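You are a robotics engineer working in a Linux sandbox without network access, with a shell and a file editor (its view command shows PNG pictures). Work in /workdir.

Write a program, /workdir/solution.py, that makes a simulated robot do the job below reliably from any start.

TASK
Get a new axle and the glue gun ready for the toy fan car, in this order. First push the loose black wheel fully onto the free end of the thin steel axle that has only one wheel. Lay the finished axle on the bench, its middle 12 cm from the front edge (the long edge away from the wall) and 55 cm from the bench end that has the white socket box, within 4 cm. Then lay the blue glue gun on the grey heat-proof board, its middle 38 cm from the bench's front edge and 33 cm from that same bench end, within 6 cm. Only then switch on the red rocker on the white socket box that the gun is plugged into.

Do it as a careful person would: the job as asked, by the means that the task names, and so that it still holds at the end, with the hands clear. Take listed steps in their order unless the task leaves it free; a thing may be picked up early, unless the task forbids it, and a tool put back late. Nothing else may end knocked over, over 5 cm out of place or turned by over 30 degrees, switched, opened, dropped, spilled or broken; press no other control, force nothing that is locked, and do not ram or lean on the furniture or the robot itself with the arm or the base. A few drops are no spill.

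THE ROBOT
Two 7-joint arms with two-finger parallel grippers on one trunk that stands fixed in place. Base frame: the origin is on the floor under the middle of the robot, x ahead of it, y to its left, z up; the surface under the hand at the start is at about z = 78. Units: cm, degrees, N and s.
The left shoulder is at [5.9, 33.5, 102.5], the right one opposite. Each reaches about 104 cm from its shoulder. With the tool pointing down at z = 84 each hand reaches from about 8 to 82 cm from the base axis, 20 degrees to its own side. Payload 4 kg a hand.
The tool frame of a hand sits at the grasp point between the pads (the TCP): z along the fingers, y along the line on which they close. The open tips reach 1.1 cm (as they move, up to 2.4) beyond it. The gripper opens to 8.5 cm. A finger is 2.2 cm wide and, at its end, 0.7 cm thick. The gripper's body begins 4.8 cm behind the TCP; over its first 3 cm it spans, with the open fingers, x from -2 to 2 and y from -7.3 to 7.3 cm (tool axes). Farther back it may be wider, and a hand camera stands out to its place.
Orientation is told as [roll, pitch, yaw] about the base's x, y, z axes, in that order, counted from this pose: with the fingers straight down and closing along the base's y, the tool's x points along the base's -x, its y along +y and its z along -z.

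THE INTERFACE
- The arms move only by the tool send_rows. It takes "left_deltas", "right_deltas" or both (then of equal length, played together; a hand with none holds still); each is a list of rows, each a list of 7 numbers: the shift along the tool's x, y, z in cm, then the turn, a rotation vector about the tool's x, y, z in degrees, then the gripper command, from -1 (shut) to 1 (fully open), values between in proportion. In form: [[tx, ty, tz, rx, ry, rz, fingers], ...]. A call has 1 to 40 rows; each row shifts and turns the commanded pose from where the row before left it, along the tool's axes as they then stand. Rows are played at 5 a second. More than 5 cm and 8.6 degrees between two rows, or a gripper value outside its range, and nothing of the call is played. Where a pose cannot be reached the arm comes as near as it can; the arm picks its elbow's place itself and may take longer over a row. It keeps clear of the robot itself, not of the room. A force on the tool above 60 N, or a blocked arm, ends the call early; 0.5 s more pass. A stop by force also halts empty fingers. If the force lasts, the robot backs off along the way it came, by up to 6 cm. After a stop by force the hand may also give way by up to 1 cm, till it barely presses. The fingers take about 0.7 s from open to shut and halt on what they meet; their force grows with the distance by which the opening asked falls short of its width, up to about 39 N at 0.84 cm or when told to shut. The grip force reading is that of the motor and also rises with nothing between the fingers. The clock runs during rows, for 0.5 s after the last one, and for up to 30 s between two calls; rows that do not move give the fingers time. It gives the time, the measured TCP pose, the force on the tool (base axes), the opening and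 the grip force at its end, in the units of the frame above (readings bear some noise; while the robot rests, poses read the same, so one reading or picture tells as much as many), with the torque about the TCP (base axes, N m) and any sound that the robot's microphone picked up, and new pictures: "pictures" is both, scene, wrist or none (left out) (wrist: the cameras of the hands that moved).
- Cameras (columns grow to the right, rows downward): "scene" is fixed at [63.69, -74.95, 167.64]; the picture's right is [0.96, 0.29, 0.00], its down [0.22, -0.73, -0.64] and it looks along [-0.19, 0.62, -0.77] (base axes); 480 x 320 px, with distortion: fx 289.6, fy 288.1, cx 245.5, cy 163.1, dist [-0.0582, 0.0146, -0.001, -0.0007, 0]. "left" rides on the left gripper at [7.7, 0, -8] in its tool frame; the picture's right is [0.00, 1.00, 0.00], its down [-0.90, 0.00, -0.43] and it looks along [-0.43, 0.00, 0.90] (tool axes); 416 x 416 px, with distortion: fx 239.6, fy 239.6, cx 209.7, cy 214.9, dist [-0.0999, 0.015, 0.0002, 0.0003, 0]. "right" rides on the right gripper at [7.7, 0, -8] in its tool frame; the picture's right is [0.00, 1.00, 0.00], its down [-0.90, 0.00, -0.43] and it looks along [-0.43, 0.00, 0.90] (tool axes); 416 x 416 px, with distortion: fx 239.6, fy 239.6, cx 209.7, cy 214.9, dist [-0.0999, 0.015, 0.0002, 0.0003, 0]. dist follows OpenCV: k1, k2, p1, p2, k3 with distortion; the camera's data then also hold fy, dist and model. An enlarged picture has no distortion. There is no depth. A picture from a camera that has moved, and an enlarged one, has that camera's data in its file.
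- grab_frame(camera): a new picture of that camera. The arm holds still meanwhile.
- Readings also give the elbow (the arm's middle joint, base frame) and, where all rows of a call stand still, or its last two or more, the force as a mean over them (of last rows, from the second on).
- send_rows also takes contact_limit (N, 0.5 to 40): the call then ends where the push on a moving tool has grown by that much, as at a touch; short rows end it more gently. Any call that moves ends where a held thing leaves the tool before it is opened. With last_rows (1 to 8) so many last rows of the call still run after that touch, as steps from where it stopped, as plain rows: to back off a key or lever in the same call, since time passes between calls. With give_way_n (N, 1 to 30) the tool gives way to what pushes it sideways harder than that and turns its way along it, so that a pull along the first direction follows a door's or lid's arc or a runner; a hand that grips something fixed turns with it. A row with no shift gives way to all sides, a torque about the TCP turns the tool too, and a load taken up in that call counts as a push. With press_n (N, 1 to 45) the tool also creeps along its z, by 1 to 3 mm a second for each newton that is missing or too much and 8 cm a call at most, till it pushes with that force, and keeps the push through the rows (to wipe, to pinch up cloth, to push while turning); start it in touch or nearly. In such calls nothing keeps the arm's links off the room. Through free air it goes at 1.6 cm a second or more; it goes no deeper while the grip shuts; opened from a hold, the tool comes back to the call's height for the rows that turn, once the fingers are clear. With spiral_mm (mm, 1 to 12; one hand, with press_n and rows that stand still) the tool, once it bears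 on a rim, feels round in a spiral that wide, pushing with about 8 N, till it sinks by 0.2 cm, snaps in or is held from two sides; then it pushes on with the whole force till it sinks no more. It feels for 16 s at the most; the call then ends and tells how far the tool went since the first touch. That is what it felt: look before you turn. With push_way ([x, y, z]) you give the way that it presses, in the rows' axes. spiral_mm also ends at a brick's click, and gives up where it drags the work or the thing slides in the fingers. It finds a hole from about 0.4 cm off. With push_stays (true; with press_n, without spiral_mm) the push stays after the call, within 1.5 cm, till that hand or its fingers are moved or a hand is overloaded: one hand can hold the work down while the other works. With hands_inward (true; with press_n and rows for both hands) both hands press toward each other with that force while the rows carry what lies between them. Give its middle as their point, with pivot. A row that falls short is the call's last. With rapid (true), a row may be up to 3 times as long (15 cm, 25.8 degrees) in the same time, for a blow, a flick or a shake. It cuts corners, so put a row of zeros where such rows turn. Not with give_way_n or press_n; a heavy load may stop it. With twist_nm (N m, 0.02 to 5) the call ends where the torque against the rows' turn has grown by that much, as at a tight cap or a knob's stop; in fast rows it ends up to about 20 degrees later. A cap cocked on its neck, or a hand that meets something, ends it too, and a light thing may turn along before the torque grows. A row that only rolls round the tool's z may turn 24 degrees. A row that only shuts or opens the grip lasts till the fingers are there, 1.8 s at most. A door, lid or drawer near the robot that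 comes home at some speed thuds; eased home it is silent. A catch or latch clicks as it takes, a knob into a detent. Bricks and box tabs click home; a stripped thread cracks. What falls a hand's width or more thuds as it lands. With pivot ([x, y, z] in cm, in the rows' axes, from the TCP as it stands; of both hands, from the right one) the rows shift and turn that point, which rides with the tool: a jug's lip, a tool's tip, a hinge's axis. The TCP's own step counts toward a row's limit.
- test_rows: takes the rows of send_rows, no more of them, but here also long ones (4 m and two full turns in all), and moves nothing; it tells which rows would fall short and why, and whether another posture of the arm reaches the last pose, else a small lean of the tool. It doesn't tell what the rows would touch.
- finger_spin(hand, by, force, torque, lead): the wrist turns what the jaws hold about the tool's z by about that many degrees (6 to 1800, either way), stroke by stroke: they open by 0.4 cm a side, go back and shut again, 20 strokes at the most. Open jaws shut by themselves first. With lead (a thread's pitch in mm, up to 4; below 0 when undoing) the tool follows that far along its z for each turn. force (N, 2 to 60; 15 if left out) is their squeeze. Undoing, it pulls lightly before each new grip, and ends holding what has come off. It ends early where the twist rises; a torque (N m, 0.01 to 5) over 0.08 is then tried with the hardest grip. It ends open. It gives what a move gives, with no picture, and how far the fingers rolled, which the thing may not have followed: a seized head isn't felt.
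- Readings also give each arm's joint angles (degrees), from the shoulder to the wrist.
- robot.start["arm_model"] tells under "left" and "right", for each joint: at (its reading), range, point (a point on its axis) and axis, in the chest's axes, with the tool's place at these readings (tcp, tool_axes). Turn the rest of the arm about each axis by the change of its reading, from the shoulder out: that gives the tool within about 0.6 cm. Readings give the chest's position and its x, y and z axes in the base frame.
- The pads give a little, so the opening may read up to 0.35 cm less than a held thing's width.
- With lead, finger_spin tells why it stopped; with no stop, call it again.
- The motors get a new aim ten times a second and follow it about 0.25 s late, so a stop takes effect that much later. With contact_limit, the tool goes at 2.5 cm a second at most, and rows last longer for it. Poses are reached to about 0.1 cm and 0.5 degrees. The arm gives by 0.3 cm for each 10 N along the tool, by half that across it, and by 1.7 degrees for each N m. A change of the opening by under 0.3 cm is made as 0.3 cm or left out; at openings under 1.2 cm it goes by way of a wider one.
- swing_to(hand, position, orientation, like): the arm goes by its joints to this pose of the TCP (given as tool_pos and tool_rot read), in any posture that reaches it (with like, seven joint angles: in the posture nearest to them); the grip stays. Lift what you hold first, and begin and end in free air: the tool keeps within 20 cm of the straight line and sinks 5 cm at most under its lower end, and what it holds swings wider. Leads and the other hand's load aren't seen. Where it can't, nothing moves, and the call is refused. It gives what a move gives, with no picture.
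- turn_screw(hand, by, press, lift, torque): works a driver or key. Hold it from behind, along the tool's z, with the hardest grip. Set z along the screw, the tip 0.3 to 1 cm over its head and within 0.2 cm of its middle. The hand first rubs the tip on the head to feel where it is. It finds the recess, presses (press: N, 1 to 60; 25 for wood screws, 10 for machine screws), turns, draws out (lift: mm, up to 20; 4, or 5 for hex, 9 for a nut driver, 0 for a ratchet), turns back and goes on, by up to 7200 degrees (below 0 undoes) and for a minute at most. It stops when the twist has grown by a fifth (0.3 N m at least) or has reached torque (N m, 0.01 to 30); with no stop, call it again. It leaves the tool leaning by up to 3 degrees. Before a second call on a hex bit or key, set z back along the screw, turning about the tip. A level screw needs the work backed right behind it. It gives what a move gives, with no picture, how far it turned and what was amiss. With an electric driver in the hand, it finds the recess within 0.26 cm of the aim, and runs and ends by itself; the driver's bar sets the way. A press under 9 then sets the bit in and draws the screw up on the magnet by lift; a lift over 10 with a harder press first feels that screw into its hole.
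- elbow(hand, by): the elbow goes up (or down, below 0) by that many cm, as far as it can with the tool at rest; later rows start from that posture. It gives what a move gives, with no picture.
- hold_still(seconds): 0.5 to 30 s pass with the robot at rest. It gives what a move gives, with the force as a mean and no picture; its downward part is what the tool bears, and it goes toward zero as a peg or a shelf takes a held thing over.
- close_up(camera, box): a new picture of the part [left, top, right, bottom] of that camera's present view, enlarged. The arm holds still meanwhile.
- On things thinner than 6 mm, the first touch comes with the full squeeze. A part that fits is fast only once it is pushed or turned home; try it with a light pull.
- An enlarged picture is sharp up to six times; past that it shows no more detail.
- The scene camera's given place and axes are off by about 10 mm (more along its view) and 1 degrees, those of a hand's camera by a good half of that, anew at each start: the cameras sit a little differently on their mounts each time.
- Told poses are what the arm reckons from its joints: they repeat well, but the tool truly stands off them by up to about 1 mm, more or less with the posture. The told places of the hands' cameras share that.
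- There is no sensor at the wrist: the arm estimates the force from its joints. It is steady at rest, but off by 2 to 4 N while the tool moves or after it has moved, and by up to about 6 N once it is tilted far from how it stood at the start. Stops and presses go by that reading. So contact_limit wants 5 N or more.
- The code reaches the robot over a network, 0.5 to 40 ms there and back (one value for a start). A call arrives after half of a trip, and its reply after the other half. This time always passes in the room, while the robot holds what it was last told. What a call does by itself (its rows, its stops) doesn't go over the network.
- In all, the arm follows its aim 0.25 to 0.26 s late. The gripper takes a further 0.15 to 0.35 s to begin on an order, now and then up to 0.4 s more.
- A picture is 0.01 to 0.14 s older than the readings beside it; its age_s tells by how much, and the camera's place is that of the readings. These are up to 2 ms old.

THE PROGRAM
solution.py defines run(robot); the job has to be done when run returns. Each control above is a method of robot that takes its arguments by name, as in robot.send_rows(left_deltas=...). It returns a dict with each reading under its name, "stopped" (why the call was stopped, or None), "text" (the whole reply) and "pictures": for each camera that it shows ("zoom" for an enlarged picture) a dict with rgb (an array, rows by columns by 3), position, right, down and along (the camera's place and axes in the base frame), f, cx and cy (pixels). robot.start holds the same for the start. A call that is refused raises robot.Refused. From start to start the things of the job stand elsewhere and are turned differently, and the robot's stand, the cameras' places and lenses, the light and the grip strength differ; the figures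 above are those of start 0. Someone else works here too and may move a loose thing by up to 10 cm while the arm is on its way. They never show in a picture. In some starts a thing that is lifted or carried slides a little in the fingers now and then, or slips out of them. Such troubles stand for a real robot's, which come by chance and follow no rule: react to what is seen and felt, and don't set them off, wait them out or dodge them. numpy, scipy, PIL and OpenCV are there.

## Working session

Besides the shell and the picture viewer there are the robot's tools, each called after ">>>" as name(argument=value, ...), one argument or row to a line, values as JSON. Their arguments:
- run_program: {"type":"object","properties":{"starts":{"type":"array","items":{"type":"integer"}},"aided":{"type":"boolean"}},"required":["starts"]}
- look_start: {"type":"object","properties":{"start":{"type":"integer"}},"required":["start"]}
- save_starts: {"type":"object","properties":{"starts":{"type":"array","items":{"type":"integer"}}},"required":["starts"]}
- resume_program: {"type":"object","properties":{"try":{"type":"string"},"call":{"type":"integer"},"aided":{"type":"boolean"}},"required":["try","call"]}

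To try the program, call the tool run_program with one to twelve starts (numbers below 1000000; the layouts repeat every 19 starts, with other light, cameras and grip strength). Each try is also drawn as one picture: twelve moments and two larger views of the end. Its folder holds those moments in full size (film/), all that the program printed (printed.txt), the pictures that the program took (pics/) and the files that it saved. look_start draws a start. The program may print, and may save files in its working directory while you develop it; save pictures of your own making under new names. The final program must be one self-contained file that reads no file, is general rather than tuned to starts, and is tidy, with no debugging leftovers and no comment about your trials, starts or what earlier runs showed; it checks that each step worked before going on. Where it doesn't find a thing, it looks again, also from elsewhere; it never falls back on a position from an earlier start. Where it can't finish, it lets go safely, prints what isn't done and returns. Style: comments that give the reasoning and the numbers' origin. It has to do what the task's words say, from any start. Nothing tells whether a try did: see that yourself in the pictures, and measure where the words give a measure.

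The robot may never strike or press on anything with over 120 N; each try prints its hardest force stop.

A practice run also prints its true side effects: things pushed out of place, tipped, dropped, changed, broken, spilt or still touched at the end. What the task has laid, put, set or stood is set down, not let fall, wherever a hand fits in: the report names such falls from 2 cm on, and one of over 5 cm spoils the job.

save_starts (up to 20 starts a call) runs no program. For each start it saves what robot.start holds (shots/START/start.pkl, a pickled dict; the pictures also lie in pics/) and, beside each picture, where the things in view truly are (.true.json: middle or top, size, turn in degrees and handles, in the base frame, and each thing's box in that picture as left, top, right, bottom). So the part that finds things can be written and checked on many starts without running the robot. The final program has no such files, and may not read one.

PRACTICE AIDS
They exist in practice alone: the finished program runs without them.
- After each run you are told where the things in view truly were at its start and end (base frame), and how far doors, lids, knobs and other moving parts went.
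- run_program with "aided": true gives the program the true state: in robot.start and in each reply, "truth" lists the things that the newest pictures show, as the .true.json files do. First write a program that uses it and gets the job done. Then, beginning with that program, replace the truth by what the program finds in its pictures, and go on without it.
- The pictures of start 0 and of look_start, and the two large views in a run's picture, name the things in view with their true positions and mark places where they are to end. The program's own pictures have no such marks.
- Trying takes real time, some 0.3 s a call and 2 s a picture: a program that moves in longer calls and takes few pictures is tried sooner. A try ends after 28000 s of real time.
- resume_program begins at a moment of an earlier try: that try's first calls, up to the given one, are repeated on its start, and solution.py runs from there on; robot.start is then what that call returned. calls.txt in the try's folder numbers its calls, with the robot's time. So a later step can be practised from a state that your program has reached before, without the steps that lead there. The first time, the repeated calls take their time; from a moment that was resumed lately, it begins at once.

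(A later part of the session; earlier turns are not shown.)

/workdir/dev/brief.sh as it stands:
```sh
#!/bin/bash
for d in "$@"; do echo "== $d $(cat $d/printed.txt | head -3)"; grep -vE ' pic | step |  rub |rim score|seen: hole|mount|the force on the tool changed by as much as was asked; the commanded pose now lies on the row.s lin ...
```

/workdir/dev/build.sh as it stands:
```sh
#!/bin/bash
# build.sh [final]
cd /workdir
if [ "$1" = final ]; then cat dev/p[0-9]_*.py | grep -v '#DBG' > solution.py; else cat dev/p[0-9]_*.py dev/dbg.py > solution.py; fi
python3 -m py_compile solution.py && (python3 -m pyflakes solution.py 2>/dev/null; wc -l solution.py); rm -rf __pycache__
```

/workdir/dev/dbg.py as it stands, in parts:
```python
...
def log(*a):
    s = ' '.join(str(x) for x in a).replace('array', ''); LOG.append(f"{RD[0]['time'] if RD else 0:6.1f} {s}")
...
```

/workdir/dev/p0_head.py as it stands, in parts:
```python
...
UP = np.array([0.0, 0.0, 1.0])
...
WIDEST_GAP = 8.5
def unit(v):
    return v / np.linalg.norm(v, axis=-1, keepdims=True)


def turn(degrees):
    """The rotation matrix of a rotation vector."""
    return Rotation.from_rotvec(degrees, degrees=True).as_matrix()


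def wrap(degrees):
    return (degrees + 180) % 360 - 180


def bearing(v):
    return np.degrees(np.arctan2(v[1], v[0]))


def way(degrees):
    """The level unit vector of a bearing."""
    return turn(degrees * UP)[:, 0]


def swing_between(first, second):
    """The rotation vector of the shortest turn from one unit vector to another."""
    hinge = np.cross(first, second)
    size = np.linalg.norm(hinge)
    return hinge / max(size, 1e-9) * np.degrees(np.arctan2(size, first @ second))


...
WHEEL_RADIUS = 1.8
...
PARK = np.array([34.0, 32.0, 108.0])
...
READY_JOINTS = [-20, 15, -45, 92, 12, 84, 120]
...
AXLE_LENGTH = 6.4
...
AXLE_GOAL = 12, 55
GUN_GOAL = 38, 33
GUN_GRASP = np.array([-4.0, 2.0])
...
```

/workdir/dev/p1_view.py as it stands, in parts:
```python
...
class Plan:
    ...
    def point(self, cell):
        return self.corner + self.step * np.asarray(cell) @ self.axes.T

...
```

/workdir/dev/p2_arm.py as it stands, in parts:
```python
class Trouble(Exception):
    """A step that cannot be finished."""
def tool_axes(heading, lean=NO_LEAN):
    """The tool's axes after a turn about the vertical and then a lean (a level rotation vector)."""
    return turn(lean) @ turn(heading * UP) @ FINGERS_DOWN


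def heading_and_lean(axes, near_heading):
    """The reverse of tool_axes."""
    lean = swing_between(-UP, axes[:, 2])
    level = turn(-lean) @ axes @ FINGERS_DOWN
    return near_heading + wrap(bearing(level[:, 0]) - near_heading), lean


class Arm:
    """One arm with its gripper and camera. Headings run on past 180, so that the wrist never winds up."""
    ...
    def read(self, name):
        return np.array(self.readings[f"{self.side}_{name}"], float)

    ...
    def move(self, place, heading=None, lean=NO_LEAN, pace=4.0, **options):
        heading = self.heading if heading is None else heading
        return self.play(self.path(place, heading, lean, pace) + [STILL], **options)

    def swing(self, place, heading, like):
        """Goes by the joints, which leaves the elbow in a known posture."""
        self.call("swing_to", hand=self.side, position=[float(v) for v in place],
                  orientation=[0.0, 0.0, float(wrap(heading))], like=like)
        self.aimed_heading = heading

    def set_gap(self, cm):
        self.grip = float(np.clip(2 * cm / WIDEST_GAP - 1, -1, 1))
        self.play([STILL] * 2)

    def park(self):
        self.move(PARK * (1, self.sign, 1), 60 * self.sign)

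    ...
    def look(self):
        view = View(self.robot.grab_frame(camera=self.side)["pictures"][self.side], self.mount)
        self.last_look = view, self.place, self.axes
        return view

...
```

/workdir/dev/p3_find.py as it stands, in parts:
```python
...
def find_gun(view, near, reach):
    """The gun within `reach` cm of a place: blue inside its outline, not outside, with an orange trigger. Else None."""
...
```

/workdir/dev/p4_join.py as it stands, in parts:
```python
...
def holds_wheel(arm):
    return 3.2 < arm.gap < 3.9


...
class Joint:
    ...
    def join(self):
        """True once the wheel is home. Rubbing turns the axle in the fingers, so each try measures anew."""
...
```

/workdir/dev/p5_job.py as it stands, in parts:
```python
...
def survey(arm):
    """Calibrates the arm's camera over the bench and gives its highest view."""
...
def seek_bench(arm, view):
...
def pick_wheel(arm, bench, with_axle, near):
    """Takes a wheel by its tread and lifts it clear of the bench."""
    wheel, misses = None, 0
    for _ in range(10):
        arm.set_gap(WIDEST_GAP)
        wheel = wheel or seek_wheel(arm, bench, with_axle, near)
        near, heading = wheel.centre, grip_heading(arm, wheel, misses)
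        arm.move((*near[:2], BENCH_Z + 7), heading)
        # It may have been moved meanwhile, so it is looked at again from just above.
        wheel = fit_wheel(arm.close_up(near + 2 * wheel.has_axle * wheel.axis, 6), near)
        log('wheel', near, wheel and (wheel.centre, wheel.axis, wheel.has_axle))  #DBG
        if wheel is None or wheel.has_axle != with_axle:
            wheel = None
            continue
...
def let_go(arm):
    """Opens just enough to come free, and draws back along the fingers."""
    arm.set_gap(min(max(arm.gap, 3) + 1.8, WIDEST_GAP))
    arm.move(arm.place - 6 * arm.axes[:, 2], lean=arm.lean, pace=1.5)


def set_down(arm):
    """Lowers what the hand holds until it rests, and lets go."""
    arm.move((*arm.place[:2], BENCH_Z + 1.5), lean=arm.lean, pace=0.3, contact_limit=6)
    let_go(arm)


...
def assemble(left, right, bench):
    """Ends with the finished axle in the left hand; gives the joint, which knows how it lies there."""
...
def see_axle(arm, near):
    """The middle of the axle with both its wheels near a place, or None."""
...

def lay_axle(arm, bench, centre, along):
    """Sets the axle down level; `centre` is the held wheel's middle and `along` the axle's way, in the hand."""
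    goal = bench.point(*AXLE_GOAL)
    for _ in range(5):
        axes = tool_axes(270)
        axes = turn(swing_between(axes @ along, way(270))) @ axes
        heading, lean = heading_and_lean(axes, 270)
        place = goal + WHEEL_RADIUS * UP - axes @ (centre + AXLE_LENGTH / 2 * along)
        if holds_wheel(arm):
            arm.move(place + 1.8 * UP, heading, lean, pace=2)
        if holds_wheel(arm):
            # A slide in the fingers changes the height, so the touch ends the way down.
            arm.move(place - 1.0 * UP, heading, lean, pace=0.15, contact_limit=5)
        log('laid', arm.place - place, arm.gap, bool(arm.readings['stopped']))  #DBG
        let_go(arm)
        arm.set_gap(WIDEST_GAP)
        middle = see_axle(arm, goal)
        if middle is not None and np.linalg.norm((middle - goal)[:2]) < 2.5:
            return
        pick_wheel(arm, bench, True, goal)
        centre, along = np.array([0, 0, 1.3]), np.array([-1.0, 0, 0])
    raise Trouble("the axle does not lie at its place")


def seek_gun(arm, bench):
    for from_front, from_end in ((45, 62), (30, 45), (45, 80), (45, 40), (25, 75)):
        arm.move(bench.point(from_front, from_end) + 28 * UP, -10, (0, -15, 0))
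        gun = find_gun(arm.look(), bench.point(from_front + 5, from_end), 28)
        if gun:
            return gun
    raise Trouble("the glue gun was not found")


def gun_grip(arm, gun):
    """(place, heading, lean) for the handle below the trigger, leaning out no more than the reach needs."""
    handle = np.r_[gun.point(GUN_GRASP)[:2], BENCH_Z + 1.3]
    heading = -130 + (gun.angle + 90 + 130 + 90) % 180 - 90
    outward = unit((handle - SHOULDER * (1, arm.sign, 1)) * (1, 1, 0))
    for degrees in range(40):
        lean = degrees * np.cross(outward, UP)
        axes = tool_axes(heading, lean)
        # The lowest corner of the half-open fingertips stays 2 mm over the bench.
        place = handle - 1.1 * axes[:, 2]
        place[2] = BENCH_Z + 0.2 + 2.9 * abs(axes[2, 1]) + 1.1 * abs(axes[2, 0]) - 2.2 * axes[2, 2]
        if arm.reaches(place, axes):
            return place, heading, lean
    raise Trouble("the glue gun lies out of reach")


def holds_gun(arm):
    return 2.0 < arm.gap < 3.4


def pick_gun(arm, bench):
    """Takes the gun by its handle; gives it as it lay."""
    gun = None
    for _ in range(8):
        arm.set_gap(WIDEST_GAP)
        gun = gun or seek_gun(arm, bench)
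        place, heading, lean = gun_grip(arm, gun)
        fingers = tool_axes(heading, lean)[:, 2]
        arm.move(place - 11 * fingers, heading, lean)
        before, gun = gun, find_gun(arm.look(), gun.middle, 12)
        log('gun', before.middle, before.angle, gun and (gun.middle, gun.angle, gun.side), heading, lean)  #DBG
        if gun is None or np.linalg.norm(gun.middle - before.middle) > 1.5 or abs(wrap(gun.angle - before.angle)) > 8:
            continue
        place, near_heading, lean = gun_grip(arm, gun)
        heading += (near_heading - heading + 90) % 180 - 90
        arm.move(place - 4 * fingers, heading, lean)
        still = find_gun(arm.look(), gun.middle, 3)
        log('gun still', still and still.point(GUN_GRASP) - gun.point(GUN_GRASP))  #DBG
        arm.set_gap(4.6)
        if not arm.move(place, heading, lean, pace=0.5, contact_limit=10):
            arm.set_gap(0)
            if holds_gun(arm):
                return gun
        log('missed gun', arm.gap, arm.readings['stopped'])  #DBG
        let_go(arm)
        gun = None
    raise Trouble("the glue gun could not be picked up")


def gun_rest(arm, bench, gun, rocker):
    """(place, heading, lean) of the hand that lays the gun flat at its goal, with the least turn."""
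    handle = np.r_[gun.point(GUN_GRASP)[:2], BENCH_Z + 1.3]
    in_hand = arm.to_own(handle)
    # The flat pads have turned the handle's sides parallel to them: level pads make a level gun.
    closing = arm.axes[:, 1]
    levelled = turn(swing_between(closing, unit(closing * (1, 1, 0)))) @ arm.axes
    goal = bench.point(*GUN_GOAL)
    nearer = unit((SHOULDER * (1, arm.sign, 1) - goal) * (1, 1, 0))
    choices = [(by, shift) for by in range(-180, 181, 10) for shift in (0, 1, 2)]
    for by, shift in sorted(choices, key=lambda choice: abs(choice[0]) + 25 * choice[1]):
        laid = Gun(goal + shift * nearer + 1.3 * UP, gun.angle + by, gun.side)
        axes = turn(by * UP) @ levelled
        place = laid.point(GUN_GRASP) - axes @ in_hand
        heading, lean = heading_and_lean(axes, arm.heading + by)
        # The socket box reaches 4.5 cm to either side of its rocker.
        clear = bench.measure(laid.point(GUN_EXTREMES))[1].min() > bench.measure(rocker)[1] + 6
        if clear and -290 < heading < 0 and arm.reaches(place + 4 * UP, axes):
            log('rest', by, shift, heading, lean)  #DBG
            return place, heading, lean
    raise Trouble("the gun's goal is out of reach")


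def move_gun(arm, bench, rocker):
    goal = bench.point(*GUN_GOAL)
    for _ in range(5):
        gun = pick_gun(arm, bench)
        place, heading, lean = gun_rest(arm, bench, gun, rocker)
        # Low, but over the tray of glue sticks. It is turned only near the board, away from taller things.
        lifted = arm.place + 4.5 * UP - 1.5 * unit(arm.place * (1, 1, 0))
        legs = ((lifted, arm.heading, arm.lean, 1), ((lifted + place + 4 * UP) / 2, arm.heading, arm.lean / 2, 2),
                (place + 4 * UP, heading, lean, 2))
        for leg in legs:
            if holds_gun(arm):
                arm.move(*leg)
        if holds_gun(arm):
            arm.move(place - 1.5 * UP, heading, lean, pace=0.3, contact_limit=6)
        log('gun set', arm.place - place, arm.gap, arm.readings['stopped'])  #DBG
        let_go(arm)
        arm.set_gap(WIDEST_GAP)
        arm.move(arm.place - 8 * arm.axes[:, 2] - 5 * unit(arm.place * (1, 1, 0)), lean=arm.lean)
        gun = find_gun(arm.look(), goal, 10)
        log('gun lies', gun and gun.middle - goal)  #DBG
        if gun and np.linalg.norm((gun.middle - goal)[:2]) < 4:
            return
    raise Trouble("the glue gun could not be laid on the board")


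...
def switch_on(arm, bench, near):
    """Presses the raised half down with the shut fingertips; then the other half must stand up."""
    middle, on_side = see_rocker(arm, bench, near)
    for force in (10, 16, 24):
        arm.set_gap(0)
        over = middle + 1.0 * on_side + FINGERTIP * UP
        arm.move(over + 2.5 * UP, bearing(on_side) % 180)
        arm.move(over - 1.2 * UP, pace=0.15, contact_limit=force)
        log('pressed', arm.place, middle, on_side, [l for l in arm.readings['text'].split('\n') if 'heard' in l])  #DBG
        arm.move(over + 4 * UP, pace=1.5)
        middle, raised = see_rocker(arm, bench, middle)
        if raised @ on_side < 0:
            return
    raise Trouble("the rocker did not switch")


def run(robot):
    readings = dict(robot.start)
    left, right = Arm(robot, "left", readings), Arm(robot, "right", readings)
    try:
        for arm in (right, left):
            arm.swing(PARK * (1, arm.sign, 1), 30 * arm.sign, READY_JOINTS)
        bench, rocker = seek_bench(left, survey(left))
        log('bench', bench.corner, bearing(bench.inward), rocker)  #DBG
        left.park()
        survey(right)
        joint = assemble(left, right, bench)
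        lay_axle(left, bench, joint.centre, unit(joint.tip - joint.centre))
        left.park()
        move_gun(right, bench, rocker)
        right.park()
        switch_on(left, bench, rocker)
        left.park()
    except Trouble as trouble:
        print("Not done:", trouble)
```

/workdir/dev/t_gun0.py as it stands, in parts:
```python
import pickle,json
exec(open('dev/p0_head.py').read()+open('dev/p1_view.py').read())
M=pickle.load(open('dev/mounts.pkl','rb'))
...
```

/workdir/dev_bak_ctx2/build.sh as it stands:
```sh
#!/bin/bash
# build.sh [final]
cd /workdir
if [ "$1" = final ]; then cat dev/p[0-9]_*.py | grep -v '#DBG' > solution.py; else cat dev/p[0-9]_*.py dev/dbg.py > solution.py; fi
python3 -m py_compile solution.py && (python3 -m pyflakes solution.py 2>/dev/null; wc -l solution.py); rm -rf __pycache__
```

```bash
cd /workdir && python3 - <<'E'
p='dev/p5_job.py'; s=open(p).read()
a=s.index('def lay_axle('); b=s.index('def gun_grip(')
s=s[:a]+'''def lay_axle(arm, bench, centre, along):
    """Sets the axle down level; `centre` is the held wheel's middle and `along` the axle's way, in the hand."""
    axes = tool_axes(270)
    axes = turn(swing_between(axes @ along, way(270))) @ axes
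    heading, lean = heading_and_lean(axes, 270)
    place = bench.point(*AXLE_GOAL) + WHEEL_RADIUS * UP - axes @ (centre + AXLE_LENGTH / 2 * along)
    if holds_wheel(arm):
        arm.move(place + 1.8 * UP, heading, lean, pace=2)
    if holds_wheel(arm):
        # A slide in the fingers changes the height, so the touch ends the way down.
        arm.move(place - 1.0 * UP, heading, lean, pace=0.15, contact_limit=5)
    log('laid', arm.place - place, arm.gap, bool(arm.readings['stopped']))  #DBG
    let_go(arm)


def check_axle(arm, bench):
    """Sees that the axle lies at its place, and lays it again if it has fallen or rolled."""
    goal = bench.point(*AXLE_GOAL)
    for _ in range(5):
        arm.set_gap(WIDEST_GAP)
        arm.move(goal + 10 * UP - 3 * way(270), 270)
        middle = see_axle(arm, goal)
        if middle is not None and np.linalg.norm((middle - goal)[:2]) < 2.5:
            arm.park()
            return
        pick_wheel(arm, bench, True, goal)
        lay_axle(arm, bench, np.array([0, 0, 1.3]), np.array([-1.0, 0, 0]))
    raise Trouble("the axle does not lie at its place")


def seek_gun(arm, bench, first_view=0):
    arm.set_gap(WIDEST_GAP)
    for from_front, from_end in np.roll(GUN_VIEWS, -first_view, axis=0):
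        arm.move(bench.point(from_front, from_end) + 28 * UP, -10, (0, -15, 0))
        gun = find_gun(arm.look(), bench.point(from_front + 5, from_end), 28)
        if gun:
            return gun
    raise Trouble("the glue gun was not found")


'''+s[b:]
a=s.index('def pick_gun('); b=s.index('def gun_rest(')
s=s[:a]+'''def stayed(gun, before):
    return gun and np.linalg.norm(gun.middle - before.middle) < 1.5 and abs(wrap(gun.angle - before.angle)) < 8


def pick_gun(arm, bench, gun):
    """Takes the gun by its handle; gives it as it lay."""
    for attempt in range(8):
        gun = gun or seek_gun(arm, bench)
        place, heading, lean = gun_grip(arm, gun)
        fingers = tool_axes(heading, lean)[:, 2]
        arm.move(place - 11 * fingers, heading, lean)
        before, gun = gun, find_gun(arm.look(), gun.middle, 12)
        log('gun', before.middle, before.angle, gun and (gun.middle, gun.angle, gun.side), heading, lean)  #DBG
        if not stayed(gun, before):
            continue
        place, near_heading, lean = gun_grip(arm, gun)
        heading += (near_heading - heading + 90) % 180 - 90
        # A last look, in case it was moved meanwhile. From so near, the fingers may hide too much of it.
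        arm.move(place - 6 * fingers, heading, lean)
        still = find_gun(arm.look(), gun.middle, 12)
        log('gun still', still and still.point(GUN_GRASP) - gun.point(GUN_GRASP))  #DBG
        if not stayed(still, gun) and attempt < 3:
            arm.move(place - 11 * fingers, heading, lean)
            gun = still or gun
            continue
        arm.set_gap(4.6)
        if not arm.move(place, heading, lean, pace=0.5, contact_limit=10):
            arm.set_gap(0)
            if holds_gun(arm):
                return gun
        log('missed gun', arm.gap, arm.readings['stopped'])  #DBG
        let_go(arm)
        gun = None
    raise Trouble("the glue gun could not be picked up")


'''+s[b:]
s=s.replace('''    goal = bench.point(*GUN_GOAL)
    for _ in range(5):
        gun = pick_gun(arm, bench)
''','''    goal, gun = bench.point(*GUN_GOAL), None
    for _ in range(5):
        gun = pick_gun(arm, bench, gun)
''')
a=s.index("        arm.set_gap(WIDEST_GAP)\n        arm.move(arm.place - 8"); b=s.index('    raise Trouble("the glue gun could not be laid')
s=s[:a]+'''        gun = seek_gun(arm, bench, first_view=1)
        log('gun lies', gun.middle - goal)  #DBG
        if np.linalg.norm((gun.middle - goal)[:2]) < 4:
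            arm.park()
            return
'''+s[b:]
s=s.replace('''        if raised @ on_side < 0:
            return
''','''        if raised @ on_side < 0:
            arm.park()
            return
''')
a=s.index('def run(robot)')
s=s[:a]+'''def run(robot):
    readings = dict(robot.start)
    left, right = Arm(robot, "left", readings), Arm(robot, "right", readings)
    to_do = ["push the wheel on", "lay the axle at its place", "lay the glue gun on the board", "switch the socket on"]
    try:
        for arm in (right, left):
            arm.swing(PARK * (1, arm.sign, 1), 30 * arm.sign, READY_JOINTS)
        bench, rocker = seek_bench(left, survey(left))
        log('bench', bench.corner, bearing(bench.inward), rocker)  #DBG
        left.park()
        survey(right)
        joint = assemble(left, right, bench)
        to_do.pop(0)
        lay_axle(left, bench, joint.centre, unit(joint.tip - joint.centre))
        check_axle(left, bench)
        to_do.pop(0)
        move_gun(right, bench, rocker)
        to_do.pop(0)
        # The gun's cord has swept over the bench since the axle was last seen.
        check_axle(left, bench)
        switch_on(left, bench, rocker)
    except (Trouble, robot.Refused) as trouble:
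        print(f"Stopped, because {trouble}. Not done: {'; '.join(to_do)}.")
        for arm in (right, left):
            if arm.grip == -1 and arm.gap > 1:
                set_down(arm)
            arm.move(arm.place + 8 * UP, lean=arm.lean)
            arm.park()
'''
open(p,'w').write(s)
open('dev/p0_head.py','a').write('GUN_VIEWS = (45, 62), (30, 45), (45, 80), (25, 75), (40, 45)\n')
E
sed -i 's/rim score|/rim score|gun fit|/' dev/brief.sh; dev/build.sh
```

```text
1219 solution.py
```

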